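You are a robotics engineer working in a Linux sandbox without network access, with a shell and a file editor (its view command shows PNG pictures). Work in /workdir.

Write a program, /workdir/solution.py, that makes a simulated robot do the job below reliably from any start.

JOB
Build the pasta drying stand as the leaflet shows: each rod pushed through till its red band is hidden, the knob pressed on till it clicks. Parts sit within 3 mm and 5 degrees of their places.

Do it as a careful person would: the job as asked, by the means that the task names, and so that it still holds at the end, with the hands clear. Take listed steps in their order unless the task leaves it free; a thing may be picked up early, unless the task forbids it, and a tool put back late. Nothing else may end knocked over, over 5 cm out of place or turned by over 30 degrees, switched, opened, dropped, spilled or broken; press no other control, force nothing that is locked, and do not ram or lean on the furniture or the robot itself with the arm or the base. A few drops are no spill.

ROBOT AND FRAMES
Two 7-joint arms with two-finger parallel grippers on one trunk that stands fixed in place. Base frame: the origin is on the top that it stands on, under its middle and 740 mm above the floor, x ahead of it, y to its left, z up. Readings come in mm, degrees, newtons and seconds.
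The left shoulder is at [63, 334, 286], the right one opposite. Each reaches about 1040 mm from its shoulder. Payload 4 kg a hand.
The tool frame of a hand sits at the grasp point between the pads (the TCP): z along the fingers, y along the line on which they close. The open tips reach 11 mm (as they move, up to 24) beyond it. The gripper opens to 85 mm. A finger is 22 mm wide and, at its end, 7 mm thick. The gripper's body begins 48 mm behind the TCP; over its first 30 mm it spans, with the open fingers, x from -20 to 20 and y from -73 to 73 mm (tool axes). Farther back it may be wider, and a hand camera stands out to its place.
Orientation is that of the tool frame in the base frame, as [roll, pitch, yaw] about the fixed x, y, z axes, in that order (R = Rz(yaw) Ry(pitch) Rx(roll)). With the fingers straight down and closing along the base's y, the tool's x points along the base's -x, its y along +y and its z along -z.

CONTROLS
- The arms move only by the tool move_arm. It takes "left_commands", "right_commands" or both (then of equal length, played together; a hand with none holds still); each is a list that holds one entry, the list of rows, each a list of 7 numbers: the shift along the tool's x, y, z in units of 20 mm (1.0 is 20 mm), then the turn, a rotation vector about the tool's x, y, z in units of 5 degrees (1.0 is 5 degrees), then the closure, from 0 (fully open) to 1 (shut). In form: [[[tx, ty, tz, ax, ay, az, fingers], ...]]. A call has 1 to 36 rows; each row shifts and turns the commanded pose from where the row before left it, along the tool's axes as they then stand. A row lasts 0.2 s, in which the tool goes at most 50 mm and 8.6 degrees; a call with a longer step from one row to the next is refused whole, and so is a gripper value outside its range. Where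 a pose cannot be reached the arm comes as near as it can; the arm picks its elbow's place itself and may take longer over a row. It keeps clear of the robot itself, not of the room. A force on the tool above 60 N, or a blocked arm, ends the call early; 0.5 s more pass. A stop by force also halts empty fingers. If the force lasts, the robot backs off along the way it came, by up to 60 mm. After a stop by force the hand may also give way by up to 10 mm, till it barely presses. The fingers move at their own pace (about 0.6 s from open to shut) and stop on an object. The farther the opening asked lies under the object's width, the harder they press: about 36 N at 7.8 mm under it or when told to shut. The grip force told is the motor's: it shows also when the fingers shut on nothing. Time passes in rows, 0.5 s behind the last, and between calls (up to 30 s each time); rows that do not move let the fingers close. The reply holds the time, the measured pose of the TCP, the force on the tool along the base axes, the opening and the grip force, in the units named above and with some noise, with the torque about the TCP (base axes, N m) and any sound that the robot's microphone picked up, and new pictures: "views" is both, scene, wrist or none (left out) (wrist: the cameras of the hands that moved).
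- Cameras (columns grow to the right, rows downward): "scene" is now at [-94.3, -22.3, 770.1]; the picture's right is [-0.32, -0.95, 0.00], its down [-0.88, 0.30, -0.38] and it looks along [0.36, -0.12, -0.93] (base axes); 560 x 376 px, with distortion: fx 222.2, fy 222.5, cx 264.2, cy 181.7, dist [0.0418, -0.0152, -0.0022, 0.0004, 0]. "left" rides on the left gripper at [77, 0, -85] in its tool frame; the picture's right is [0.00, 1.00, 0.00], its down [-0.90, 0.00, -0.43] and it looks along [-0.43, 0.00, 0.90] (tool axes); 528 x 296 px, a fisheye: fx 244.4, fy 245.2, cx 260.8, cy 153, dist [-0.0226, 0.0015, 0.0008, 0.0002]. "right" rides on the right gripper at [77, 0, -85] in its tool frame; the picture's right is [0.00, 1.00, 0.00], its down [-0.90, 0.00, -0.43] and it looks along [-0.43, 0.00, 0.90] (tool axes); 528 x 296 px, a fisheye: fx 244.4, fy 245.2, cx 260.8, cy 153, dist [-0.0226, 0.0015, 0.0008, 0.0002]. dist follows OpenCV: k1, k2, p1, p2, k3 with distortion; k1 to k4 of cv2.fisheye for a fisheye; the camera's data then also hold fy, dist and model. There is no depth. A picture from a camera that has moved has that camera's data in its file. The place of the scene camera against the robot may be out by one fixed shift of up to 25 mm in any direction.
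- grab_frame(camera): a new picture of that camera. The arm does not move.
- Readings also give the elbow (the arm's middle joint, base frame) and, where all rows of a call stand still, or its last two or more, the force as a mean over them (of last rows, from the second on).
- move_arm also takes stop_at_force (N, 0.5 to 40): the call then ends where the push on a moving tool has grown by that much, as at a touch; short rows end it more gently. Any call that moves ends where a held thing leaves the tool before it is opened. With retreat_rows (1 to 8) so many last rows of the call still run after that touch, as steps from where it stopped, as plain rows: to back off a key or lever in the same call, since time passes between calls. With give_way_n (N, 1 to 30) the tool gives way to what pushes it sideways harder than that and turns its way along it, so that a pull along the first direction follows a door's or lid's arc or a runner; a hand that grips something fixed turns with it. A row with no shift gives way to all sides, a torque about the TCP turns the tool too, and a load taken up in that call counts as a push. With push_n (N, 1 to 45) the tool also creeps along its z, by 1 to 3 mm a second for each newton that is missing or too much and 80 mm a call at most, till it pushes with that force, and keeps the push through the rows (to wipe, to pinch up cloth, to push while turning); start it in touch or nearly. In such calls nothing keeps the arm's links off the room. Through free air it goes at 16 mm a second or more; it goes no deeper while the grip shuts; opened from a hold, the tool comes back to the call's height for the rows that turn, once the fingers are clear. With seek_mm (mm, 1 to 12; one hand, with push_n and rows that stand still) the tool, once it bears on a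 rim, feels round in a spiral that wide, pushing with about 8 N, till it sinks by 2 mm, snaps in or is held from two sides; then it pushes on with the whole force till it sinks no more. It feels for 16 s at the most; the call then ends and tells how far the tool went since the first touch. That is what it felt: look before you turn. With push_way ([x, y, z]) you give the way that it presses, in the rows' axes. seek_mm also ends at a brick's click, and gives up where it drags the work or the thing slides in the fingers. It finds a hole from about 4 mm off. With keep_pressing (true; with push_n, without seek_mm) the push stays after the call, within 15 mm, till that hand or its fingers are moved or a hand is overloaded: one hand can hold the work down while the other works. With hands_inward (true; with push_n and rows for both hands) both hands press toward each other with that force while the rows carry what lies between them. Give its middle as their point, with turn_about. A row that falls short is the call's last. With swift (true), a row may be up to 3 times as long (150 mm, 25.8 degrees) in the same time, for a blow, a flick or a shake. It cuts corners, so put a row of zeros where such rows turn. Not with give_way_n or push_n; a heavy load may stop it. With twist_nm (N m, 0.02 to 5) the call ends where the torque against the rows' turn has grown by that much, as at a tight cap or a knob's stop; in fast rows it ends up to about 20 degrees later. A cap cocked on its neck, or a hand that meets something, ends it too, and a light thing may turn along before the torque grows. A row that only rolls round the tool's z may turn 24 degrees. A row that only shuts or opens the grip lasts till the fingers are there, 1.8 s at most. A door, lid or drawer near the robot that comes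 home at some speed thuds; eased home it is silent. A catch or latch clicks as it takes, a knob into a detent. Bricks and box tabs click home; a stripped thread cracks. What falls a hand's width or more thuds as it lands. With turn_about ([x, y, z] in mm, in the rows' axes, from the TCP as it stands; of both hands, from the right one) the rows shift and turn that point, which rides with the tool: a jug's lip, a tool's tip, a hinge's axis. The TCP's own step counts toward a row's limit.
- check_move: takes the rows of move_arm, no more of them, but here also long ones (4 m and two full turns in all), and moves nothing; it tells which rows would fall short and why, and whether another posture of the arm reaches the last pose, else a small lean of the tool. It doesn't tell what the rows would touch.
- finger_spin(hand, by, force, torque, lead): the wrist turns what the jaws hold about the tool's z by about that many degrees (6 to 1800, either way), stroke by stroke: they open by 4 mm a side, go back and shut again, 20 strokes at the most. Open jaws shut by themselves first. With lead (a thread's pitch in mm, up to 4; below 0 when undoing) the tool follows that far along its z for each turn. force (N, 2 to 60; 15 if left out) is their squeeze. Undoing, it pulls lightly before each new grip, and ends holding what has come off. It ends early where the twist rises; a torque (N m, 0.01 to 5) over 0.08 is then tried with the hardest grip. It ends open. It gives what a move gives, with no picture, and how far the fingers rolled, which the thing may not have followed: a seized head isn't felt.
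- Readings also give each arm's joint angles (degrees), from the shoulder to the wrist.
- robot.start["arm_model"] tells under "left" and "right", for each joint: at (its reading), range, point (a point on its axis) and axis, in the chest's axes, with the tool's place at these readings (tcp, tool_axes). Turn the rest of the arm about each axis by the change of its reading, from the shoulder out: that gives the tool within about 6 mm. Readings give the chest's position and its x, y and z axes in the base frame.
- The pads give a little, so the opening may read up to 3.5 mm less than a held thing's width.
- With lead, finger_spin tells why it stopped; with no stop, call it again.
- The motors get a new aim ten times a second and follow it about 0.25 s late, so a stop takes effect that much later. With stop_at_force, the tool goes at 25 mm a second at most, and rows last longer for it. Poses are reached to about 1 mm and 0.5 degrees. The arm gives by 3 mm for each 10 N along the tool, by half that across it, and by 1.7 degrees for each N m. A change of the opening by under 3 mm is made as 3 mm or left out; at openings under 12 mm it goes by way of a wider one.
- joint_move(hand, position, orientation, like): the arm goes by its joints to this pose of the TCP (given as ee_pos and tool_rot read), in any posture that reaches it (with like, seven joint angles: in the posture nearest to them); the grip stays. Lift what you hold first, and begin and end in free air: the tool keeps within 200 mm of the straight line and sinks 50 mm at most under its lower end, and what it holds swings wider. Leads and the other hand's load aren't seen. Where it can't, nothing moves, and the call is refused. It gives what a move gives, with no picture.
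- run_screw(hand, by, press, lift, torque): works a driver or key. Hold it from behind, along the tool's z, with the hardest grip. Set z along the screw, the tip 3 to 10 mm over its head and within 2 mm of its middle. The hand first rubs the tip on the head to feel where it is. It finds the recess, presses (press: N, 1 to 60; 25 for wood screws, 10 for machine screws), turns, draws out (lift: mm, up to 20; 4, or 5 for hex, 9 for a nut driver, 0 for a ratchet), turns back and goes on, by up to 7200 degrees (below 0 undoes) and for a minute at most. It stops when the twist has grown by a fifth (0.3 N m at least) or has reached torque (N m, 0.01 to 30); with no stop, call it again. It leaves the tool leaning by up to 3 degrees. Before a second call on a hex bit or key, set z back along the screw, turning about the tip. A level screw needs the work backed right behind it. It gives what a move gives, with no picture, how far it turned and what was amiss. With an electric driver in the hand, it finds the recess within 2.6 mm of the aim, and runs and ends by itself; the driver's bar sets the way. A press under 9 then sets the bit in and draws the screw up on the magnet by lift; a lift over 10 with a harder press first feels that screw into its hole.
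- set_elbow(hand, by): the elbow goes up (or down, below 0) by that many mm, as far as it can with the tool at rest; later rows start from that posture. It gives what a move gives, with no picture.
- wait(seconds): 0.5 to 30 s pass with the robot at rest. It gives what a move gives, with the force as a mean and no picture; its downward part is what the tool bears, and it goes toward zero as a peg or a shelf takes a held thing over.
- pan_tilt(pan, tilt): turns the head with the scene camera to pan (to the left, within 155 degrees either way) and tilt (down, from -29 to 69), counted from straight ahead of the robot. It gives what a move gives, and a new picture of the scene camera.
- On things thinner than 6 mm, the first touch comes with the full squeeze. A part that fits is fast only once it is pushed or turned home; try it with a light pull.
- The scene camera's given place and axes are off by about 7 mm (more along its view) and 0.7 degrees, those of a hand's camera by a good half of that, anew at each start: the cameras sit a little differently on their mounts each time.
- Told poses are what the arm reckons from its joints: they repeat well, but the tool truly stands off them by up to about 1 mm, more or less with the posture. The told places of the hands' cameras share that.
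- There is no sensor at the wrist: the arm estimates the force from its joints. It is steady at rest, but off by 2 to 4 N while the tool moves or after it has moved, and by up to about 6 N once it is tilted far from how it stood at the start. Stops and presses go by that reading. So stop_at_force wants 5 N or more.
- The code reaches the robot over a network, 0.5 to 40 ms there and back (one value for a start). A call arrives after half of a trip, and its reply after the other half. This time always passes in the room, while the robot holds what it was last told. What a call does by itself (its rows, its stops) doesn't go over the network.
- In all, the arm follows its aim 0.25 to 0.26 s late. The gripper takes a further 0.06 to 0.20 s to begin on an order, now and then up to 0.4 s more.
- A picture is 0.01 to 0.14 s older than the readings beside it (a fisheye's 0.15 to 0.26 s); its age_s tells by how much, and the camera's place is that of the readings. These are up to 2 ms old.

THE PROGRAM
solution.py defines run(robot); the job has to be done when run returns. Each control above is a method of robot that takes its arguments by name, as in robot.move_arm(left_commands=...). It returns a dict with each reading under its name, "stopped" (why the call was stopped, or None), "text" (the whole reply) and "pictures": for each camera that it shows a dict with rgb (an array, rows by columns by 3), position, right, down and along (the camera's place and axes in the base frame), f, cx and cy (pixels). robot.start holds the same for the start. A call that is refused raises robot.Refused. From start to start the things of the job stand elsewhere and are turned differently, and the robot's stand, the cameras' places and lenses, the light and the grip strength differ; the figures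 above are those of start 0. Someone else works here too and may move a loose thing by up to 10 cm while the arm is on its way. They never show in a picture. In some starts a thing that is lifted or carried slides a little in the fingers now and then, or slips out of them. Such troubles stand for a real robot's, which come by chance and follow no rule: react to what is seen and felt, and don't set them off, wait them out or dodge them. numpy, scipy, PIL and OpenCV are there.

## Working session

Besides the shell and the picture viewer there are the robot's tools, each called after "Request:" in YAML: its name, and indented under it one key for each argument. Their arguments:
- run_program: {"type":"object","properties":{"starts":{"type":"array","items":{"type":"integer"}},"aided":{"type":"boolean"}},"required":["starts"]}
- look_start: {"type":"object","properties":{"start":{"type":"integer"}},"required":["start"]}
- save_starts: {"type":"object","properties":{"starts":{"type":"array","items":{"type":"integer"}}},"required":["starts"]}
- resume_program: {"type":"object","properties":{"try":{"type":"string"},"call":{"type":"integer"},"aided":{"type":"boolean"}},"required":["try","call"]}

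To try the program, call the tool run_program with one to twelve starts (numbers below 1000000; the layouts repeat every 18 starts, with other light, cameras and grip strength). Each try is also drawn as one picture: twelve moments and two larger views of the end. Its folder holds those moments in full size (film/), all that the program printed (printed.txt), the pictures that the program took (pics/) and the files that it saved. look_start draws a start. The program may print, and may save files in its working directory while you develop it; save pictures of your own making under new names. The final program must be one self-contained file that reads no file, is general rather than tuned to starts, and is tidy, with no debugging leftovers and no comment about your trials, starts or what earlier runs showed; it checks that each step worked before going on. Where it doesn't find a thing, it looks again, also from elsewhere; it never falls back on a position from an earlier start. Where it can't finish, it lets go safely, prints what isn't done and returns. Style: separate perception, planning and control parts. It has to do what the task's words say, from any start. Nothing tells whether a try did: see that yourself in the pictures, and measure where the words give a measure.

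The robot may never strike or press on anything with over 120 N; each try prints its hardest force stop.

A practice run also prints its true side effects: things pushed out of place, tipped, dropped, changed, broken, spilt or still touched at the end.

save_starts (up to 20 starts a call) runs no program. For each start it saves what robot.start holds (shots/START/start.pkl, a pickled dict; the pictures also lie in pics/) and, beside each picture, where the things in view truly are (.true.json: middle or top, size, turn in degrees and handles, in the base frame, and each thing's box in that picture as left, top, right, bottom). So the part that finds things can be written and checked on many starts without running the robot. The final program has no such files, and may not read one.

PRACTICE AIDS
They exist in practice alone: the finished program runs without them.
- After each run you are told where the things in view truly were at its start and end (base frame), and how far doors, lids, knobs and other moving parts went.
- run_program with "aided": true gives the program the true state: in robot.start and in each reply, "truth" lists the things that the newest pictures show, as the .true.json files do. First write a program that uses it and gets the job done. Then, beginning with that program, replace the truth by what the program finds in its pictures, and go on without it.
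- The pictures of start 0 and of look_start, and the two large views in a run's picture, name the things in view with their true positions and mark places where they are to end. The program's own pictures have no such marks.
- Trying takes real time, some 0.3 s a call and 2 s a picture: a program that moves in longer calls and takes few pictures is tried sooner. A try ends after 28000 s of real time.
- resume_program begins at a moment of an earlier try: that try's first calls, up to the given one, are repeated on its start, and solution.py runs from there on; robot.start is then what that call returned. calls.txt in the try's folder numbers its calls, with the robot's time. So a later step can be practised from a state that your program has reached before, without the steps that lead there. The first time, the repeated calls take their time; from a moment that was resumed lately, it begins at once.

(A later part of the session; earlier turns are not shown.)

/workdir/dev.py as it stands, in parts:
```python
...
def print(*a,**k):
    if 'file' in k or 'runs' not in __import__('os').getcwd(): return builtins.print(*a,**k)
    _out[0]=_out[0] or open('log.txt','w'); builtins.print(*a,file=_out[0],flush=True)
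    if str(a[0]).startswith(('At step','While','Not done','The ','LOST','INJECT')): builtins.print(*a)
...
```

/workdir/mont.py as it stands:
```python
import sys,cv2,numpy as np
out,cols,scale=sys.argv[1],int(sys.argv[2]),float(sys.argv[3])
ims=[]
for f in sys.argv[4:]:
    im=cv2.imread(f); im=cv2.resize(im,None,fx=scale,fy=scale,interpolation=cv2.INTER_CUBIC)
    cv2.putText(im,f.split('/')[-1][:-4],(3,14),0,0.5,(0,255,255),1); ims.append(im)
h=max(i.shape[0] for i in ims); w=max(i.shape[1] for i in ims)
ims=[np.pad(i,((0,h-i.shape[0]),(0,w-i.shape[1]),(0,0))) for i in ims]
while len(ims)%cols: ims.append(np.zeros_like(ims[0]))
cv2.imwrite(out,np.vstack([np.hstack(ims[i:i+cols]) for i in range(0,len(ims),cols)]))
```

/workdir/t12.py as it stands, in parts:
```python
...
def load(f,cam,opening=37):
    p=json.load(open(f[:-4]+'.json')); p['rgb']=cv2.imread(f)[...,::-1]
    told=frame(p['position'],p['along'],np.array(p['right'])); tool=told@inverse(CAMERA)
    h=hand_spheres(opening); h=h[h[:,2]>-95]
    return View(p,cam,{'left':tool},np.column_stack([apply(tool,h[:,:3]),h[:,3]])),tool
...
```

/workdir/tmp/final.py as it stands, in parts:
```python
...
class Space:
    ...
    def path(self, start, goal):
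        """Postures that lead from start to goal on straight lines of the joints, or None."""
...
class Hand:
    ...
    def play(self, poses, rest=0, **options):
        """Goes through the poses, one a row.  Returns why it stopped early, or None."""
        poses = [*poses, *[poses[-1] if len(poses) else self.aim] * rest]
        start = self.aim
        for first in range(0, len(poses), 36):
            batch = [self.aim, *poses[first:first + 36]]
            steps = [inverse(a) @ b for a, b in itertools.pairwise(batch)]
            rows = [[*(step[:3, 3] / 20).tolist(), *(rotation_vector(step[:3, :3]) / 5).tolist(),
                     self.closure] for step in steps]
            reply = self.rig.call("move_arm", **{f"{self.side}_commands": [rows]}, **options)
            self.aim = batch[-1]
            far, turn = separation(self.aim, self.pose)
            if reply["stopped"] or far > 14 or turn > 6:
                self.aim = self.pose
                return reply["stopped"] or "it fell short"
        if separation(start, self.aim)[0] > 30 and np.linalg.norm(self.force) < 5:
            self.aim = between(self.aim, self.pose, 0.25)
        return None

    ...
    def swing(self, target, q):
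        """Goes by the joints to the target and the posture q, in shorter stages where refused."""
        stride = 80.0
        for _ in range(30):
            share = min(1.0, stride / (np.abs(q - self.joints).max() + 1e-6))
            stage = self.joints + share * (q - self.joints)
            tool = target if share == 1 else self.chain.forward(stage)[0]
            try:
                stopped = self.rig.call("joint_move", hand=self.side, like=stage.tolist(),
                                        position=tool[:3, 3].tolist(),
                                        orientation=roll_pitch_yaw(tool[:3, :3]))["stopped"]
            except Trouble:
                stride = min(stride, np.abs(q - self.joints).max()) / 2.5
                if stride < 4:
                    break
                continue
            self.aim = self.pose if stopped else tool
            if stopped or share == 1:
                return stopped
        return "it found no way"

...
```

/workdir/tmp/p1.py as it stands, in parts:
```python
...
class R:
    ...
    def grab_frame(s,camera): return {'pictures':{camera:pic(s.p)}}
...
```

```bash
cd /workdir && cat src/f_plan.py | sed -n 1,330p
```

```text
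# =============================================================================
# Planning: what is known
# =============================================================================

HOVER = 90.0            # how far back from a grip the hand takes its last look
LIFT = 65.0             # how far a part is lifted before it is carried off
SWEEP = 140.0           # radius that the feet need when the stand is turned
CANOPY = 235.0          # radius within which the stand's rods hinder an upright hand
HOLD_OPENING = 58.0     # of the hand that comes to steady the post

HALF_TURN = pose(axes=rotation(180 * Z))
UPPER_ON_LOWER = pose(axes=rotation(90 * Z))
POST_ON_LOWER = pose(Bar.HEIGHT * Z)
KNOB_ON_POST = pose((Post.LENGTH + Knob.DEPTH) * Z)


class World:
    """What is known of the table and the parts."""

    def __init__(self, hands):
        self.hands = hands
        self.ground = Ground()
        self.loose = []         # parts that lie about or are being carried
        self.built = []         # parts of the stand, in the leaflet's order
        self.site = None        # where the stand is built
        self.tried = []         # tool poses of the grips tried in the present step

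    def all_of(self, kind):
        return [part for part in self.loose + self.built if isinstance(part, kind)]

    def the(self, kind):
        if not self.all_of(kind):
            raise Trouble(f"the {kind.name} cannot be found")
        return self.all_of(kind)[0]

    def loose_ones(self, kind):
        parts = [part for part in self.loose if isinstance(part, kind)]
        if not parts:
            raise Trouble(f"a {kind.name} is missing")
        return parts

    def add(self, part):
        """Notes that a part now belongs to the stand."""
        self.loose.remove(part)
        self.built.append(part)

    def move_stand(self, member, place):
        motion = place @ inverse(member.pose)
        for part in self.built:
            part.pose = motion @ part.pose

    def settle_stand(self):
        """Notes that the stand, with no hand on it, is upright and has its parts in place."""
        post = self.the(Post)
        lower = frame(post.pose[:3, 3] * [1, 1, 0], Z, post.pose[:3, 0])
        upright = lower @ POST_ON_LOWER
        places = [lower, lower @ UPPER_ON_LOWER, upright, *(upright @ hole for hole in Post.holes),
                  upright @ KNOB_ON_POST]
        for part, place in zip(self.built, places):
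            part.pose = place
        post.filled = min(len(self.built) - 3, len(Post.holes))

    def capsules(self, without=()):
        """Capsules that cover the parts which no hand carries."""
        return np.vstack([np.zeros((0, 7))] + [part.capsules_at(part.pose) for part in self.loose + self.built
                                               if not part.carrier and part not in without])

    def space(self, hand, opening=None, without=(), alone=False):
        """The space of a hand; alone leaves out the other arm, which can be moved away."""
        other = next(other for other in self.hands if other is not hand)
        spheres = other.column() if alone and not other.busy else other.spheres()
        capsules = [self.capsules(without), np.hstack([spheres[:, :3], spheres])]
        if other.part:
            capsules.append(other.part.capsules_at(other.pose @ other.part.pose))
        load = hand.part.capsules_at(hand.part.pose) if hand.part and hand.part not in without else ()
        return Space(hand.chain, np.vstack(capsules), self.ground,
                     hand.opening if opening is None else opening, load)

    def room_map(self, without=()):
        """How far each cell of the table is from anything."""
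        return np.minimum(self.ground.to_border, Raster.distance(Raster.under(self.capsules(without))))


# =============================================================================
# Planning: grips
# =============================================================================

def backed(tool, distance):
    return tool @ pose(-distance * Z)


def picking(tool):
    """The tool's poses before, at and after a grip."""
    raised = shifted(tool, 30 * Z)
    return backed(tool, HOVER), tool, raised, backed(raised, LIFT - 30)


def placing(tool):
    """The tool's poses before, at and after setting a part down."""
    return shifted(tool, LIFT * Z), tool, backed(tool, 60)


class Grip:
    """A way to take hold of a part that lies on the table."""

    def __init__(self, part, point, along, lean, roll, depths, openings, cost):
        """The fingers close across along, the camera's side; they lean toward it and roll round it.

        depths are the least and the best length of finger beyond the point.
        """
        tool = frame(point, -Z, along)
        tool = turned(tool, roll * tool[:3, 0], point) @ pose(axes=rotation(-lean * Y))
        corners = [(x, side * (opening / 2 + rim), finger_reach(opening))
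                   for x in (-8, 8) for side in (-1, 1) for rim in (0, 6)
                   for opening in (part.width, max(openings))]
        tool = backed(tool, finger_reach(part.width) - depths[1])
        rise = max(0.0, (apply(tool, corners)[:, 2].min() - 1.3) / tool[2, 2])
        self.possible = depths[1] - rise >= depths[0]
        self.hold = inverse(backed(tool, rise)) @ part.pose     # the part in the tool frame
        self.part, self.openings, self.cost = part, openings, cost + 0.5 * rise
        self.opening = self.posture = None

    @property
    def tool(self):
        return self.tool_for(self.part.pose)

    def tool_for(self, place):
        return place @ inverse(self.hold)


def bar_grips(bar, offsets):
    """offsets maps the distance from the bar's middle, on the camera's side, to a cost."""
    for (offset, cost), way, lean in itertools.product(offsets.items(), (1, -1), (0, 12, -12, 24, -24)):
        along = way * bar.pose[:3, 0]
        yield Grip(bar, bar.centre + offset * along, along, lean, 0, (6, 11), (74, 66, 60),
                   cost + 0.6 * abs(lean))


def post_grips(post, ways=(1,)):
    """The camera is on the side of the holes for way 1, and of the tenon for way -1."""
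    for height, way, lean, roll in itertools.product((135, 115, 155), ways, (0, 12, -12, 24),
                                                     (0, 12, -12, 24, -24)):
        yield Grip(post, apply(post.pose, height * Z), way * post.pose[:3, 2], lean, roll, (10, 19),
                   (62, 54, 48), 0.15 * abs(height - 135) + 0.3 * abs(lean) + 0.4 * abs(roll))


def rod_grips(rod, offsets, leans):
    """offsets maps the distance from the rod's middle, on the camera's side, to a cost."""
    for (offset, cost), way, lean in itertools.product(offsets.items(), (1, -1), leans):
        along = way * rod.pose[:3, 2]
        yield Grip(rod, rod.centre + offset * along, along, lean, 0, (3.5 - 0.1 * abs(lean), 8.5), (36, 29, 22),
                   cost + 0.8 * abs(lean))


def rod_end_grips(rod):
    """Grips on either end of a rod in the stand, leaning out of the fan."""
    for way, side, lean in itertools.product((1, -1), (1, -1), (30, 45, 15, 60, 0)):
        outward = way * rod.pose[:3, 2]
        yield Grip(rod, rod.centre + 135 * outward, side * outward, side * lean, 0, (3.5, 8.5), (29, 22),
                   0.2 * abs(lean - 35))


def knob_grips(knob, turns, lowest=-90):
    """turns are the angles between the camera's side and the knob's top.

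    With the knob upright, the hand is to come from at least lowest degrees above the level.
    """
    top = knob.pose[:3, 2]
    tilt = np.degrees(np.arcsin(np.clip(top[2], -1, 1)))
    for turn, lean, roll in itertools.product(turns, (20, 10, 0, 28, -12, -22, 38, 50), (0, 12, -12, 22, -22)):
        way = 1 if abs(turn) < 90 else -1
        if lean + tilt > lowest:
            yield Grip(knob, knob.centre, heading(azimuth_of(top) + turn), way * lean, roll, (8, 14),
                       (60, 52, 44), 0.3 * abs(lean + tilt - 15) + 0.6 * abs(roll) + 0.05 * abs(turn))


def assembly_grips(part):
    """The grips with which a part can be put into the stand."""
    if isinstance(part, Bar):
        return bar_grips(part, {-44: 0, -62: 5, 44: 30 if isinstance(part, UpperBar) else 2})
    if isinstance(part, Rod):
        return rod_grips(part, {128: 0, 115: 6}, (0, 10, -10))
    return post_grips(part) if isinstance(part, Post) else knob_grips(part, (0, 180), -5)


def carrying_grips(part):
    """The grips with which a part can be moved about the table."""
    if isinstance(part, Bar):
        return bar_grips(part, {-44: 0, 44: 2, -70: 6, 70: 8})
    if isinstance(part, Rod):
        return rod_grips(part, {-45: 0, 45: 3, 85: 6, -85: 6, 125: 9, -125: 12}, (0, 10, -10, 20, -20))
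    if isinstance(part, Post):
        return post_grips(part, (1, -1))
    return knob_grips(part, (0, 180, 40, -40, 140, -140))


def hands_for(world, part):
    """The hands that may put a part into the stand; while a rod goes in, the left one holds the post."""
    return world.hands[1:] if isinstance(part, Rod) else world.hands


def fingers_fit(world, hand, grip, tool, without):
    """The widest of a grip's openings with which the hand can come to the tool pose, or None."""
    tools = [backed(tool, back) for back in (0, 12, 30, 55)]
    for margin in (5.0, 1.5):
        for opening in grip.openings:
            space = world.space(hand, opening, without, alone=True)
            if space.hand_gap(tools, table=False).min() > margin:
                return opening
    return None


def reach_for(world, hand, grip):
    """Whether this hand can take the grip; if so, its opening and posture are noted."""
    tool = grip.tool
    grip.opening = fingers_fit(world, hand, grip, tool, [grip.part])
    space = world.space(hand, OPEN, [grip.part], alone=True)
    path = picking(tool)
    if grip.opening is None or space.hand_gap([path[0], path[-1]]).min() < 10:
        return False
    grip.posture = space.posture_for(path, hand.joints)
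    return grip.posture is not None


def reach_down(world, hand, grip, place):
    """Whether the hand can set its part down at this place."""
    tool = grip.tool_for(place)
    if next(hand.chain.postures(tool), None) is None:
        return False
    touched = [grip.part] + [part for part in world.built if isinstance(part, Post)]
    space = world.space(hand, without=[grip.part], alone=True)
    if fingers_fit(world, hand, grip, tool, touched) is None:
        return False
    posture = space.posture_for(placing(tool), grip.posture)
    return posture is not None and hand.chain.room(posture) > 7


def detour(world, hand, tool):
    """The cost of reaching past the standing post."""
    ends = np.array([[hand.chain.shoulder], [tool[:3, 3]]]) * [1, 1, 0]
    return 0.1 * max(0.0, 220 - segment_distances(world.site, *ends)[0]) if len(world.built) > 2 else 0.0


def plan_carry(world, hands, grips, places=(None,)):
    """The cheapest hand, grip and place for a part, or None; the best places come first."""
    options = []
    for hand, grip in itertools.product(hands, list(grips)):
        first = next(hand.chain.postures(grip.tool), None) if grip.possible else None
        if first is not None:
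            strain = (0.04 * abs(first[6]) + 0.3 * max(0, 25 - hand.chain.room(first))
                      + 0.4 * max(0, 55 - abs(first[3])) + (len(hands) > 1) * detour(world, hand, grip.tool))
            tried = sum(far < 25 and turn < 18 for far, turn in
                        (separation(grip.tool, tool) for tool in world.tried))
            options.append((grip.cost + strain + 8 * tried, hand, grip))
    for _, hand, grip in sorted(options, key=lambda option: option[0])[:70]:
        if reach_for(world, hand, grip):
            for place in places:
                if place is None or reach_down(world, hand, grip, place):
                    return hand, grip, place
    return None


# =============================================================================
# Planning: places
# =============================================================================

def choose_site(world):
    """The middle of the stand: within reach of both arms, with as little to clear away as can be."""
    left, right = (np.linalg.norm(Raster.places - hand.chain.shoulder[:2], axis=-1)
                   for hand in world.hands)
    ahead = Raster.places[..., 0]
    cost = 0.08 * np.abs(left - 1.45 * right) + 0.06 * np.abs(ahead - 310)
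    cost += 2.0 * np.maximum(SWEEP + 12 - world.ground.to_border, 0)
    cost += 30.0 * np.maximum(SWEEP - world.ground.to_border, 0)
    cost += 3.0 * (np.maximum(left - 600, 0) + np.maximum(350 - left, 0) + np.maximum(right - 480, 0)
                   + np.maximum(260 - right, 0) + np.maximum(240 - ahead, 0))
    for part in world.loose:
        gap = Raster.distance(Raster.under(part.capsules_at(part.pose)))
        if isinstance(part, (Rod, Knob)):
            cost += 30 * (gap < keep_off(part) + 3)
        elif isinstance(part, UpperBar):
            cost += 0.4 * np.maximum(100 - gap, 0)
    return np.r_[Raster.places[np.unravel_index(cost.argmin(), cost.shape)], 0.0]


def keep_off(part):
    """How far from the stand's middle a waiting part has to lie."""
    return CANOPY - Knob.RADIUS if isinstance(part, Knob) else SWEEP + 4


def gap_to_site(world, part):
    capsules = part.capsules_at(part.pose)
    return (segment_distances(world.site, capsules[:, :3], capsules[:, 3:6]) - capsules[:, 6]).min()


def footprint_room(room, part, places):
    """How much room a part would have at each of these poses."""
    spheres = spheres_along(part.capsules, 0.4)
    places = np.asarray(places)
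    centres = spheres[:, :3] @ places[:, :3, :3].transpose(0, 2, 1) + places[:, None, :3, 3]
    return (Raster.at(room, centres) - spheres[:, 3]).min(1)


def lower_bar_places(world, bar):
    """Poses of the lower bar at the site that suit the post's hand and leave room for the upper bar."""
    best = azimuth_of(world.site - world.hands[0].chain.shoulder) + 32
    places = np.array([frame(world.site, Z, heading(best + turn + half))
                       for turn in (0, -10, 10, -20, 20, -30) for half in (0, 180)])
    upper = world.the(UpperBar)
    fits = ((footprint_room(world.room_map([bar]), bar, places) > 6)
            & (footprint_room(world.room_map([bar, upper]), bar, places @ UPPER_ON_LOWER) > 3))
    return list(places[fits])


def assembly_places(world, part):
    """The poses in the stand that a part may take."""
    if isinstance(part, LowerBar):
        return lower_bar_places(world, part)
    if isinstance(part, Knob):
        seat = world.the(Post).pose @ KNOB_ON_POST
        return [seat @ pose(axes=rotation(turn * Z)) for turn in range(0, 360, 15)]
    seat = world.the(LowerBar).pose @ (UPPER_ON_LOWER if isinstance(part, UpperBar) else POST_ON_LOWER)
    return [seat, seat @ HALF_TURN]


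def neighbours(world, part):
    """The loose parts that lie next to this one, the nearest first."""
    own = spheres_along(part.capsules_at(part.pose), 0)
    gaps = {other: sphere_gap(own, spheres_along(other.capsules_at(other.pose), 0))
```

```bash
cd /workdir && cp solution.py tmp/final_v4.py && cat > solution.py <<'E'
def run(robot):
    r = robot.start
    print(r["text"][:900])
    for cam in ("right", "scene"):
        r = robot.grab_frame(camera=cam)
        for t in r.get("truth", []):
            if "knob" in str(t.get("name", t))[:40]:
                print(cam, {k: v for k, v in t.items()})
E
```

```text
(no output)
```

Request:
resume_program:
  try: "040_start208"
  call: 31
  aided: true

```text
start 208: the program ran to its end; ended at 99 s after 2 calls; force stops 0; side effects: none; picture: runs/041_start208/film.png
truly, at the start (base frame, mm): lower foot bar middle [359.0, -249.0, 15.0], turned 102.0 degrees; upper foot bar middle [181.0, 78.0, 15.0], turned 180.0 degrees; drilled post middle [219.0, 162.0, 27.0], turned 90.0 degrees; drying rod middle [225.0, -657.0, 18.0], turned 180.0 degrees; drying rod middle [126.0, -745.0, 6.0], turned -19.0 degrees; drying rod middle [225.0, -597.0, 18.0], turned -180.0 degrees; drying rod middle [225.0, -568.0, 18.0], turned -180.0 degrees; drying rod middle [225.0, -541.0, 18.0], turned 180.0 degrees; drying rod middle [225.0, -512.0, 18.0], turned 180.0 degrees; drying rod middle [64.0, -168.0, 6.0], turned -34.0 degrees; drying rod middle [247.0, -239.0, 6.0], turned -88.0 degrees; drying rod middle [225.0, -425.0, 18.0], turned 180.0 degrees; acorn knob middle [317.0, -68.0, 17.0], turned -120.0 degrees; leaflet middle [-166.0, -510.0, 133.0], turned 81.0 degrees
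truly, at the end (base frame, mm): lower foot bar middle [359.0, -249.0, 15.0], turned 102.0 degrees; upper foot bar middle [181.0, 78.0, 15.0], turned 180.0 degrees; drilled post middle [219.0, 162.0, 27.0], turned 90.0 degrees; drying rod middle [225.0, -657.0, 18.0], turned 180.0 degrees; drying rod middle [126.0, -745.0, 6.0], turned -19.0 degrees; drying rod middle [225.0, -597.0, 18.0], turned -180.0 degrees; drying rod middle [225.0, -568.0, 18.0], turned -180.0 degrees; drying rod middle [225.0, -541.0, 18.0], turned 180.0 degrees; drying rod middle [225.0, -512.0, 18.0], turned 180.0 degrees; drying rod middle [64.0, -168.0, 6.0], turned -34.0 degrees; drying rod middle [181.0, -293.0, 6.0], turned 152.0 degrees; drying rod middle [225.0, -425.0, 18.0], turned 180.0 degrees; acorn knob middle [317.0, -68.0, 17.0], turned -120.0 degrees
taken
right {'name': 'acorn knob', 'centre': [317.0, -68.0, 17.0], 'size': [34.0, 34.0, 42.0], 'yaw': -120.0, 'tilt': 90, 'foot_top_z': [0.0, 34.0]}
scene {'name': 'acorn knob', 'centre': [317.0, -68.0, 17.0], 'size': [34.0, 34.0, 42.0], 'yaw': -120.0, 'tilt': 90, 'foot_top_z': [0.0, 34.0]}
```

Request:
resume_program:
  try: "040_start208"
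  call: 33
  aided: true

```text
start 208: the program ran to its end; ended at 103 s after 2 calls; force stops 0; side effects: none; picture: runs/042_start208/film.png
truly, at the start (base frame, mm): lower foot bar middle [359.0, -249.0, 15.0], turned 102.0 degrees; upper foot bar middle [181.0, 78.0, 15.0], turned 180.0 degrees; drilled post middle [219.0, 162.0, 27.0], turned 90.0 degrees; drying rod middle [225.0, -657.0, 18.0], turned 180.0 degrees; drying rod middle [126.0, -745.0, 6.0], turned -19.0 degrees; drying rod middle [225.0, -597.0, 18.0], turned -180.0 degrees; drying rod middle [225.0, -568.0, 18.0], turned -180.0 degrees; drying rod middle [225.0, -541.0, 18.0], turned 180.0 degrees; drying rod middle [225.0, -512.0, 18.0], turned 180.0 degrees; drying rod middle [64.0, -168.0, 6.0], turned -34.0 degrees; drying rod middle [247.0, -239.0, 6.0], turned -88.0 degrees; drying rod middle [225.0, -425.0, 18.0], turned 180.0 degrees; acorn knob middle [317.0, -68.0, 17.0], turned -120.0 degrees; leaflet middle [-166.0, -510.0, 133.0], turned 81.0 degrees
truly, at the end (base frame, mm): lower foot bar middle [359.0, -249.0, 15.0], turned 102.0 degrees; upper foot bar middle [181.0, 78.0, 15.0], turned 180.0 degrees; drilled post middle [219.0, 162.0, 27.0], turned 90.0 degrees; drying rod middle [225.0, -657.0, 18.0], turned 180.0 degrees; drying rod middle [126.0, -745.0, 6.0], turned -19.0 degrees; drying rod middle [225.0, -597.0, 18.0], turned -180.0 degrees; drying rod middle [225.0, -568.0, 18.0], turned -180.0 degrees; drying rod middle [225.0, -541.0, 18.0], turned 180.0 degrees; drying rod middle [225.0, -512.0, 18.0], turned 180.0 degrees; drying rod middle [64.0, -168.0, 6.0], turned -34.0 degrees; drying rod middle [181.0, -293.0, 6.0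], turned 152.0 degrees; drying rod middle [225.0, -425.0, 18.0], turned 180.0 degrees; acorn knob middle [360.0, 16.0, 17.0], turned -126.0 degrees; brood frame middle [135.0, 711.0, 65.0], turned 90.0 degrees
time: 103.0
left_ee_pos: [466.5, 494.1, 241.6]
left_tool_rot: [179.9, -0.2, 22.1]
left_ft_force: [1.9, -0.7, -0.7]
left_torque: [-0.1, 0.34, -0.02]
left_gripper_width: 36.4
left_gripper_force: 0.1
left_joint angles: [-22.7, 20.9, -0.7, 93.1, 0.2, 65.9, -0.1]
left_elbow: [195.9, 392.9, 678.9]
right_ee_pos: [322.2, -63.9, 26.0]
right_tool_rot: [-179.9, 9.9, 60.9]
right_ft_force: [2.8, 0.1, -0.8]
right_torque: [0.05, 0.42, 0.09]
right_gripper_width: 59.8
right_gripper_force: 0.0
right_joint angles: [32.1, 43.1, -22.0, 110.0, 25.3, 42.1, -9.7]
right_elbow: [305.0, -183.0, 594.8]
right joints allow a turn about the tool's z of: [250.0, -220.0]
chest position: [0.0, -0.1, 285.8]
chest axes: [[1.0, 0.0, 0.0], [0.0, 1.0, 0.0], [0.0, 0.0, 1.0]]
head pan, tilt: [-41.1, 65.8]
right {'name': 'acorn knob', 'centre': [360.0, 16.0, 17.0], 'size': [34.0, 34.0, 42.0], 'yaw': -126.0, 'tilt': 79, 'foot_top_z': [-5.0, 38.0]}
scene {'name': 'acorn knob', 'centre': [360.0, 16.0, 17.0], 'size': [34.0, 34.0, 42.0], 'yaw': -126.0, 'tilt': 79, 'foot_top_z': [-5.0, 38.0]}
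```

Request:
resume_program:
  try: "040_start208"
  call: 34
  aided: true

```text
start 208: the program ran to its end; ended at 106 s after 2 calls; force stops 0; side effects: none; picture: runs/043_start208/film.png
truly, at the start (base frame, mm): lower foot bar middle [359.0, -249.0, 15.0], turned 102.0 degrees; upper foot bar middle [181.0, 78.0, 15.0], turned 180.0 degrees; drilled post middle [219.0, 162.0, 27.0], turned 90.0 degrees; drying rod middle [225.0, -657.0, 18.0], turned 180.0 degrees; drying rod middle [126.0, -745.0, 6.0], turned -19.0 degrees; drying rod middle [225.0, -597.0, 18.0], turned -180.0 degrees; drying rod middle [225.0, -568.0, 18.0], turned -180.0 degrees; drying rod middle [225.0, -541.0, 18.0], turned 180.0 degrees; drying rod middle [225.0, -512.0, 18.0], turned 180.0 degrees; drying rod middle [64.0, -168.0, 6.0], turned -34.0 degrees; drying rod middle [247.0, -239.0, 6.0], turned -88.0 degrees; drying rod middle [225.0, -425.0, 18.0], turned 180.0 degrees; acorn knob middle [317.0, -68.0, 17.0], turned -120.0 degrees; leaflet middle [-166.0, -510.0, 133.0], turned 81.0 degrees
truly, at the end (base frame, mm): lower foot bar middle [359.0, -249.0, 15.0], turned 102.0 degrees; upper foot bar middle [181.0, 78.0, 15.0], turned 180.0 degrees; drilled post middle [219.0, 162.0, 27.0], turned 90.0 degrees; drying rod middle [225.0, -657.0, 18.0], turned 180.0 degrees; drying rod middle [126.0, -745.0, 6.0], turned -19.0 degrees; drying rod middle [225.0, -597.0, 18.0], turned -180.0 degrees; drying rod middle [225.0, -568.0, 18.0], turned -180.0 degrees; drying rod middle [225.0, -541.0, 18.0], turned 180.0 degrees; drying rod middle [225.0, -512.0, 18.0], turned 180.0 degrees; drying rod middle [64.0, -168.0, 6.0], turned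 -34.0 degrees; drying rod middle [181.0, -293.0, 6.0], turned 152.0 degrees; drying rod middle [225.0, -425.0, 18.0], turned 180.0 degrees; acorn knob middle [360.0, 16.0, 17.0], turned -126.0 degrees; brood frame middle [135.0, 711.0, 65.0], turned 90.0 degrees
time: 105.5
left_ee_pos: [466.5, 494.1, 241.6]
left_tool_rot: [179.9, -0.2, 22.1]
left_ft_force: [1.9, -0.7, -0.8]
left_mean force: [1.96, -0.68, -0.74]
left_torque: [-0.11, 0.34, -0.02]
left_gripper_width: 36.4
left_gripper_force: 0.1
left_joint angles: [-22.7, 20.9, -0.7, 93.1, 0.2, 65.9, -0.1]
left_elbow: [196.1, 392.9, 678.8]
right_ee_pos: [321.3, -64.5, 26.0]
right_tool_rot: [-179.9, 9.9, 61.0]
right_ft_force: [2.7, 0.4, -0.4]
right_mean force: [2.8, 0.09, -0.79]
right_torque: [0.07, 0.43, 0.01]
right_gripper_width: 23.1
right_gripper_force: 0.0
right_joint angles: [32.1, 43.0, -22.0, 110.2, 25.3, 42.0, -9.8]
right_elbow: [304.8, -183.0, 594.9]
right joints allow a turn about the tool's z of: [250.0, -220.0]
chest position: [0.0, -0.1, 285.8]
chest axes: [[1.0, 0.0, 0.0], [0.0, 1.0, 0.0], [0.0, 0.0, 1.0]]
head pan, tilt: [-41.1, 65.8]
right {'name': 'acorn knob', 'centre': [360.0, 16.0, 17.0], 'size': [34.0, 34.0, 42.0], 'yaw': -126.0, 'tilt': 79, 'foot_top_z': [-5.0, 38.0]}
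scene {'name': 'acorn knob', 'centre': [360.0, 16.0, 17.0], 'size': [34.0, 34.0, 42.0], 'yaw': -126.0, 'tilt': 79, 'foot_top_z': [-5.0, 38.0]}
```

Request:
resume_program:
  try: "040_start208"
  call: 32
  aided: true

```text
start 208: the program ran to its end; ended at 101 s after 2 calls; force stops 0; side effects: none; picture: runs/044_start208/film.png
truly, at the start (base frame, mm): lower foot bar middle [359.0, -249.0, 15.0], turned 102.0 degrees; upper foot bar middle [181.0, 78.0, 15.0], turned 180.0 degrees; drilled post middle [219.0, 162.0, 27.0], turned 90.0 degrees; drying rod middle [225.0, -657.0, 18.0], turned 180.0 degrees; drying rod middle [126.0, -745.0, 6.0], turned -19.0 degrees; drying rod middle [225.0, -597.0, 18.0], turned -180.0 degrees; drying rod middle [225.0, -568.0, 18.0], turned -180.0 degrees; drying rod middle [225.0, -541.0, 18.0], turned 180.0 degrees; drying rod middle [225.0, -512.0, 18.0], turned 180.0 degrees; drying rod middle [64.0, -168.0, 6.0], turned -34.0 degrees; drying rod middle [247.0, -239.0, 6.0], turned -88.0 degrees; drying rod middle [225.0, -425.0, 18.0], turned 180.0 degrees; acorn knob middle [317.0, -68.0, 17.0], turned -120.0 degrees; leaflet middle [-166.0, -510.0, 133.0], turned 81.0 degrees
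truly, at the end (base frame, mm): lower foot bar middle [359.0, -249.0, 15.0], turned 102.0 degrees; upper foot bar middle [181.0, 78.0, 15.0], turned 180.0 degrees; drilled post middle [219.0, 162.0, 27.0], turned 90.0 degrees; drying rod middle [225.0, -657.0, 18.0], turned 180.0 degrees; drying rod middle [126.0, -745.0, 6.0], turned -19.0 degrees; drying rod middle [225.0, -597.0, 18.0], turned -180.0 degrees; drying rod middle [225.0, -568.0, 18.0], turned -180.0 degrees; drying rod middle [225.0, -541.0, 18.0], turned 180.0 degrees; drying rod middle [225.0, -512.0, 18.0], turned 180.0 degrees; drying rod middle [64.0, -168.0, 6.0], turned -34.0 degrees; drying rod middle [181.0, -293.0, 6.0], turned 152.0 degrees; drying rod middle [225.0, -425.0, 18.0], turned 180.0 degrees; acorn knob middle [360.0, 16.0, 17.0], turned -126.0 degrees; brood frame middle [135.0, 711.0, 65.0], turned 90.0 degrees
time: 100.5
left_ee_pos: [466.5, 494.1, 241.6]
left_tool_rot: [179.9, -0.2, 22.1]
left_ft_force: [2.0, -0.6, -0.8]
left_torque: [-0.11, 0.35, -0.02]
left_gripper_width: 36.4
left_gripper_force: 0.1
left_joint angles: [-22.7, 20.9, -0.7, 93.1, 0.2, 65.9, -0.1]
left_elbow: [195.9, 392.9, 678.9]
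right_ee_pos: [326.1, -56.7, 73.5]
right_tool_rot: [-179.9, 9.9, 61.0]
right_ft_force: [2.2, 1.4, 0.1]
right_torque: [-0.18, 0.25, 0.09]
right_gripper_width: 59.8
right_gripper_force: 0.0
right_joint angles: [31.1, 38.1, -24.1, 106.9, 21.3, 49.6, -6.4]
right_elbow: [284.0, -202.0, 617.8]
right joints allow a turn about the tool's z of: [250.0, -220.0]
chest position: [0.0, -0.1, 285.8]
chest axes: [[1.0, 0.0, 0.0], [0.0, 1.0, 0.0], [0.0, 0.0, 1.0]]
head pan, tilt: [-41.1, 65.8]
right {'name': 'acorn knob', 'centre': [356.0, 6.0, 17.0], 'size': [34.0, 34.0, 42.0], 'yaw': -102.0, 'tilt': 79, 'foot_top_z': [-5.0, 38.0]}
scene {'name': 'acorn knob', 'centre': [360.0, 16.0, 17.0], 'size': [34.0, 34.0, 42.0], 'yaw': -127.0, 'tilt': 81, 'foot_top_z': [-4.0, 37.0]}
```

```bash
cd /workdir && awk 'NR>=60 && NR<=200' runs/040_start208/calls.txt | tr '\n' ';' | sed 's/move_arm/m/g; s/grab_frame/G/g; s/joint_move/J/g; s/ s / /g'; echo; ls runs/040_start208/pics/*.png | sed -n 33,80p | xargs -n1 basename | tr '\n' ' '
```

```text
60 172.0 m;61 172.1 G;62 175.0 m;63 176.2 m;64 177.7 m;65 179.6 m;66 179.7 G;67 183.8 J;68 188.8 m;69 188.8 G;70 190.0 m;71 193.2 m;72 194.9 m;73 196.0 m;74 197.5 m;75 197.5 G;76 202.6 m;77 202.6 G;78 205.6 m;79 206.8 m;80 208.1 m;81 210.0 m;82 210.0 G;83 221.3 m;84 226.2 m;85 226.2 G;86 227.4 m;87 230.5 m;88 232.3 m;89 233.2 m;90 234.7 m;91 234.8 G;92 239.3 m;93 239.4 G;94 241.6 m;95 241.6 G;96 242.8 m;97 245.8 m;98 245.8 G;99 247.2 m;100 248.9 m;101 256.1 m;102 256.1 G;103 257.6 m;104 260.3 m;105 262.1 m;106 263.0 m;107 264.5 m;108 264.6 G;109 268.1 m;110 270.5 J;111 275.5 J;112 276.6 J;113 277.5 m;114 277.5 G;115 281.1 m;116 281.1 G;117 286.9 m;118 287.0 G;119 289.2 m;120 289.3 G;121 290.6 m;122 295.4 m;123 297.3 m;124 299.1 m;125 299.1 G;126 299.2 G;127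 315.3 m;128 319.8 m;129 324.6 J;130 329.3 J;131 330.1 J;132 335.1 m;133 335.2 G;134 337.0 m;135 338.7 m;136 340.4 m;137 341.4 m;138 342.9 m;139 342.9 G;140 348.8 m;141 351.1 J;142 353.7 J;143 354.7 m;144 354.7 G;145 357.9 m;146 359.0 m;147 360.5 m;148 362.5 m;149 362.5 G;150 368.7 m;151 368.8 G;152 372.2 m;153 372.2 G;154 376.2 m;155 376.2 G;156 381.7 m;157 381.7 G;158 386.2 J;159 387.1 J;160 388.0 m;161 388.0 G;162 391.9 m;163 392.0 G;164 399.4 m;165 407.9 m;166 408.0 G;167 409.0 m;168 410.7 m;169 411.6 m;170 412.9 m;171 414.1 m;172 415.4 m;173 416.1 m;174 417.3 m;175 424.9 m;176 424.9 G;177 426.3 m;178 427.9 m;179 432.7 m;180 432.7 G;181 434.3 m;182 436.1 m;183 437.8 m;184 438.7 m;185 440.3 m;186 440.3 G;187 445.5 m;188 447.0 m;189 447.0 G;190 448.0 m;191 449.6 m;192 450.5 m;193 451.7 m;194 453.0 m;195 454.2 m;196 454.9 m;197 456.2 m;198 457.7 m;199 457.7 G;200 457.8 G;
121_right.png 125_left.png 132_left.png 139_left.png 141_right.png 143_right.png 145_right.png 151_left.png 152_right.png 161_left.png 167_left.png 173_left.png 178_left.png 180_left.png 182_left.png 185_left.png 187_right.png 191_right.png 193_right.png 197_left.png 208_left.png 212_right.png 218_right.png 221_left.png 232_left.png 233_right.png 234_left.png 236_left.png 238_left.png 242_right.png 243_left.png 246_left.png 248_left.png 250_left.png 252_left.png 255_left.png 259_left.png 270_left.png 272_right.png 278_right.png 280_right.png 281_left.png 283_left.png 285_left.png 289_right.png 290_left.png 293_left.png 296_left.png 
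```

```bash
cd /workdir && cp tmp/final_v4.py solution.py; P=runs/040_start208/pics; python3 mont.py tmp/m.png 3 0.8 $P/161_left.png $P/167_left.png $P/173_left.png $P/178_left.png $P/180_left.png $P/182_left.png $P/185_left.png $P/187_right.png $P/191_right.png $P/193_right.png $P/197_left.png $P/208_left.png
```

```text
(no output)
```

View /workdir/tmp/m.png

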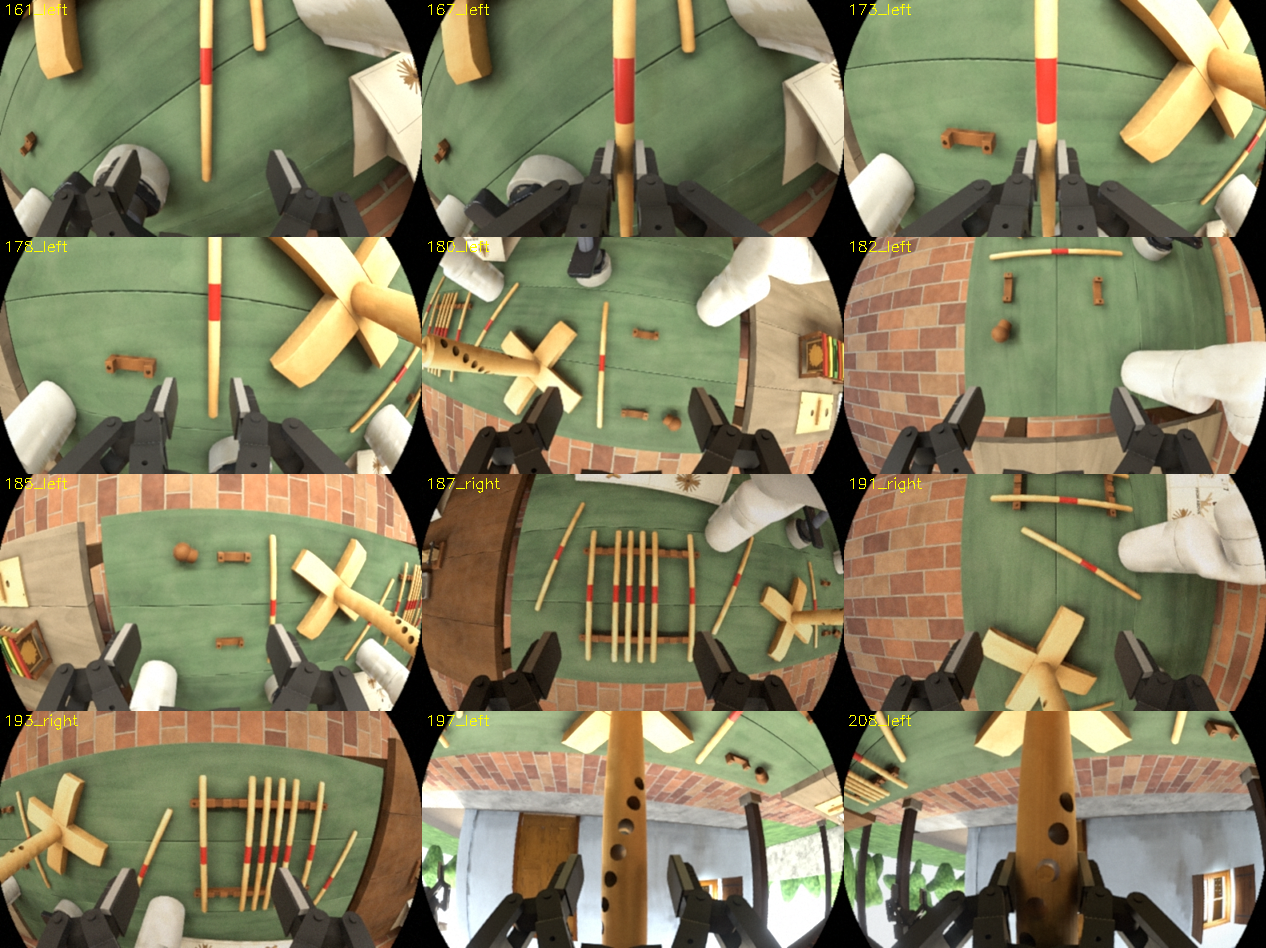

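```bash
cd /workdir && python3 - <<'E'
import glob,json,os
P='runs/040_start205/pics'
for f in sorted(glob.glob(P+'/*.json')):
    j=json.load(open(f))
    if 'position' in j: print(os.path.basename(f)[:-5].replace('_left','L').replace('_right','R'),[round(x) for x in j['position']],end='; ')
E
```

```text
000L [296, -59, 310]; 000R [311, -503, 434]; 000_scene [-100, -43, 773]; 002L [270, 129, 450]; 005L [300, 290, 381]; 007L [401, 229, 360]; 010R [270, -570, 450]; 012R [328, -281, 380]; 015R [400, -430, 359]; 018L [169, -164, 163]; 025L [189, -166, 143]; 030L [262, -344, 150]; 036L [236, -337, 169]; 041L [178, -242, 200]; 048L [178, -241, 176]; 051L [255, -106, 175]; 057L [252, -107, 203]; 061R [244, 21, 199]; 068R [242, 22, 174]; 071R [264, -152, 173]; 073R [262, -151, 134]; 076R [263, -151, 109]; 082L [172, 160, 204]; 088L [171, 162, 179]; 092L [337, -55, 288]; 094R [378, -255, 190]; 097R [215, -273, 189]; 099R [215, -273, 189]; 105L [379, -1, 219]; 106R [215, -273, 189]; 112L [123, -162, 232]; 123L [170, -88, 196]; 126R [429, -429, 208]; 132R [428, -428, 185]; 134R [489, -487, 293]; 135L [170, -88, 196]; 138L [170, -88, 196]; 140L [170, -88, 196]; 144R [424, -378, 254]; 145L [170, -88, 196]; 147L [170, -88, 196]; 150L [170, -88, 196]; 153L [170, -88, 196]; 158L [122, -132, 251]; 168L [169, -87, 215]; 171R [430, -457, 207]; 177R [430, -463, 182]; 179R [491, -484, 315]; 180L [169, -87, 215]; 182L [169, -87, 215]; 184L [169, -87, 215]; 189R [424, -376, 275]; 190L [169, -87, 215]; 192L [169, -87, 215]; 194L [169, -87, 215]; 197L [169, -87, 215]; 202L [122, -133, 271]; 213L [169, -86, 235]; 215R [428, -486, 210]; 222R [430, -493, 184]; 224R [485, -484, 335]; 225L [169, -86, 235]; 227L [169, -86, 235]; 229L [169, -86, 235]; 233R [421, -376, 295]; 234L [169, -86, 235]; 236L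 [169, -86, 235]; 239L [169, -86, 235]; 242L [169, -86, 235]; 246L [121, -130, 291]; 257L [168, -86, 256]; 259R [428, -515, 206]; 268L [270, 129, 450]; 270L [300, 289, 380]; 272L [401, 229, 360]; 274R [269, -572, 448]; 276R [329, -282, 380]; 278R [398, -432, 359]; 281R [345, -516, 210]; 287R [345, -516, 184]; 289R [295, -842, 172]; 294R [294, -841, 199]; 296R [375, -547, 195]; 303R [366, -546, 170]; 305R [350, -289, 157]; 310R [358, -277, 186]; 312L [122, -81, 291]; 323L [168, -85, 256]; 327R [429, -572, 210]; 333R [427, -572, 187]; 336L [129, -72, 291]; 347L [168, -85, 256]; 348R [480, -488, 353]; 349L [168, -85, 256]; 351L [168, -85, 256]; 353L [168, -85, 256]; 357R [416, -378, 316]; 358L [168, -85, 256]; 360L [168, -85, 256]; 362L [168, -85, 256]; 365L [168, -85, 256]; 369L [122, -127, 311]; 380L [168, -85, 276]; 382R [369, -263, 211]; 388R [374, -256, 188]; 391R [476, -467, 391]; 392L [168, -85, 276]; 394L [168, -85, 276]; 396L [168, -85, 276]; 400R [411, -356, 352]; 401L [168, -85, 276]; 403L [168, -85, 276]; 405L [168, -85, 276]; 408L [168, -85, 276]; 412L [121, -130, 332]; 423L [168, -84, 296]; 425R [429, -600, 210]; 431R [427, -602, 187]; 433R [484, -484, 395]; 434L [168, -84, 296]; 436L [168, -84, 296]; 438L [168, -84, 296]; 442R [418, -375, 355]; 443L [168, -84, 296]; 446L [168, -84, 296]; 451L [168, -84, 296]; 454L [168, -84, 296]; 458L [119, -127, 351]; 468L [167, -84, 316]; 470R [428, -628, 210]; 477R [428, -637, 183]; 479R [483, -483, 417]; 480L [167, -84, 316]; 482L [167, -84, 316]; 484L [167, -84, 316]; 488R [419, -372, 376]; 489L [167, -84, 316]; 491L [167, -84, 316]; 494L [167, -84, 316]; 497L [167, -84, 316]; 501L [118, -129, 362]; 512L [167, -84, 327]; 514R [447, -680, 199]; 521R [446, -680, 176]; 523R [483, -485, 435]; 534L [269, 129, 451]; 536L [298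, 289, 380]; 538L [400, 229, 359]; 540R [270, -572, 449]; 542R [329, -280, 379]; 544R [400, -430, 359]; 546L [121, -80, 363]; 557L [168, -85, 328]; 561R [493, -672, 199]; 567R [490, -672, 176]; 570L [127, -72, 363]; 580L [168, -85, 328]; 581R [483, -484, 436]; 582L [168, -85, 328]; 584L [168, -85, 328]; 586L [168, -85, 327]; 590R [417, -375, 396]; 591L [168, -85, 327]; 594L [168, -85, 327]; 597L [168, -85, 327]; 600L [168, -85, 327]; 604L [114, -126, 368]; 614L [164, -82, 333]; 616R [379, -863, 200]; 622R [378, -863, 176]; 624R [501, -477, 453]; 625L [164, -82, 333]; 627L [164, -82, 333]; 629L [164, -82, 333]; 634R [430, -371, 416]; 635L [164, -82, 333]; 637L [164, -82, 333]; 640L [164, -82, 333]; 643L [164, -82, 333]; 647L [225, -93, 566]; 650R [272, -174, 565]; 665L [394, -61, 547]; 667R [267, -242, 545]; 669R [284, -359, 199]; 675R [285, -358, 174]; 679R [224, -67, 484]; 681L [462, -53, 403]; 683L [316, 73, 401]; 685L [316, 73, 401]; 701L [293, -61, 566]; 704R [317, -161, 565]; 
```

```bash
cd /workdir && P=runs/040_start205/pics; python3 mont.py tmp/m.png 3 0.8 $P/215_right.png $P/259_right.png $P/274_right.png $P/281_right.png $P/296_right.png $P/514_right.png $P/521_right.png $P/523_right.png $P/540_right.png $P/561_right.png $P/567_right.png $P/581_right.png
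```

```text
(no output)
```

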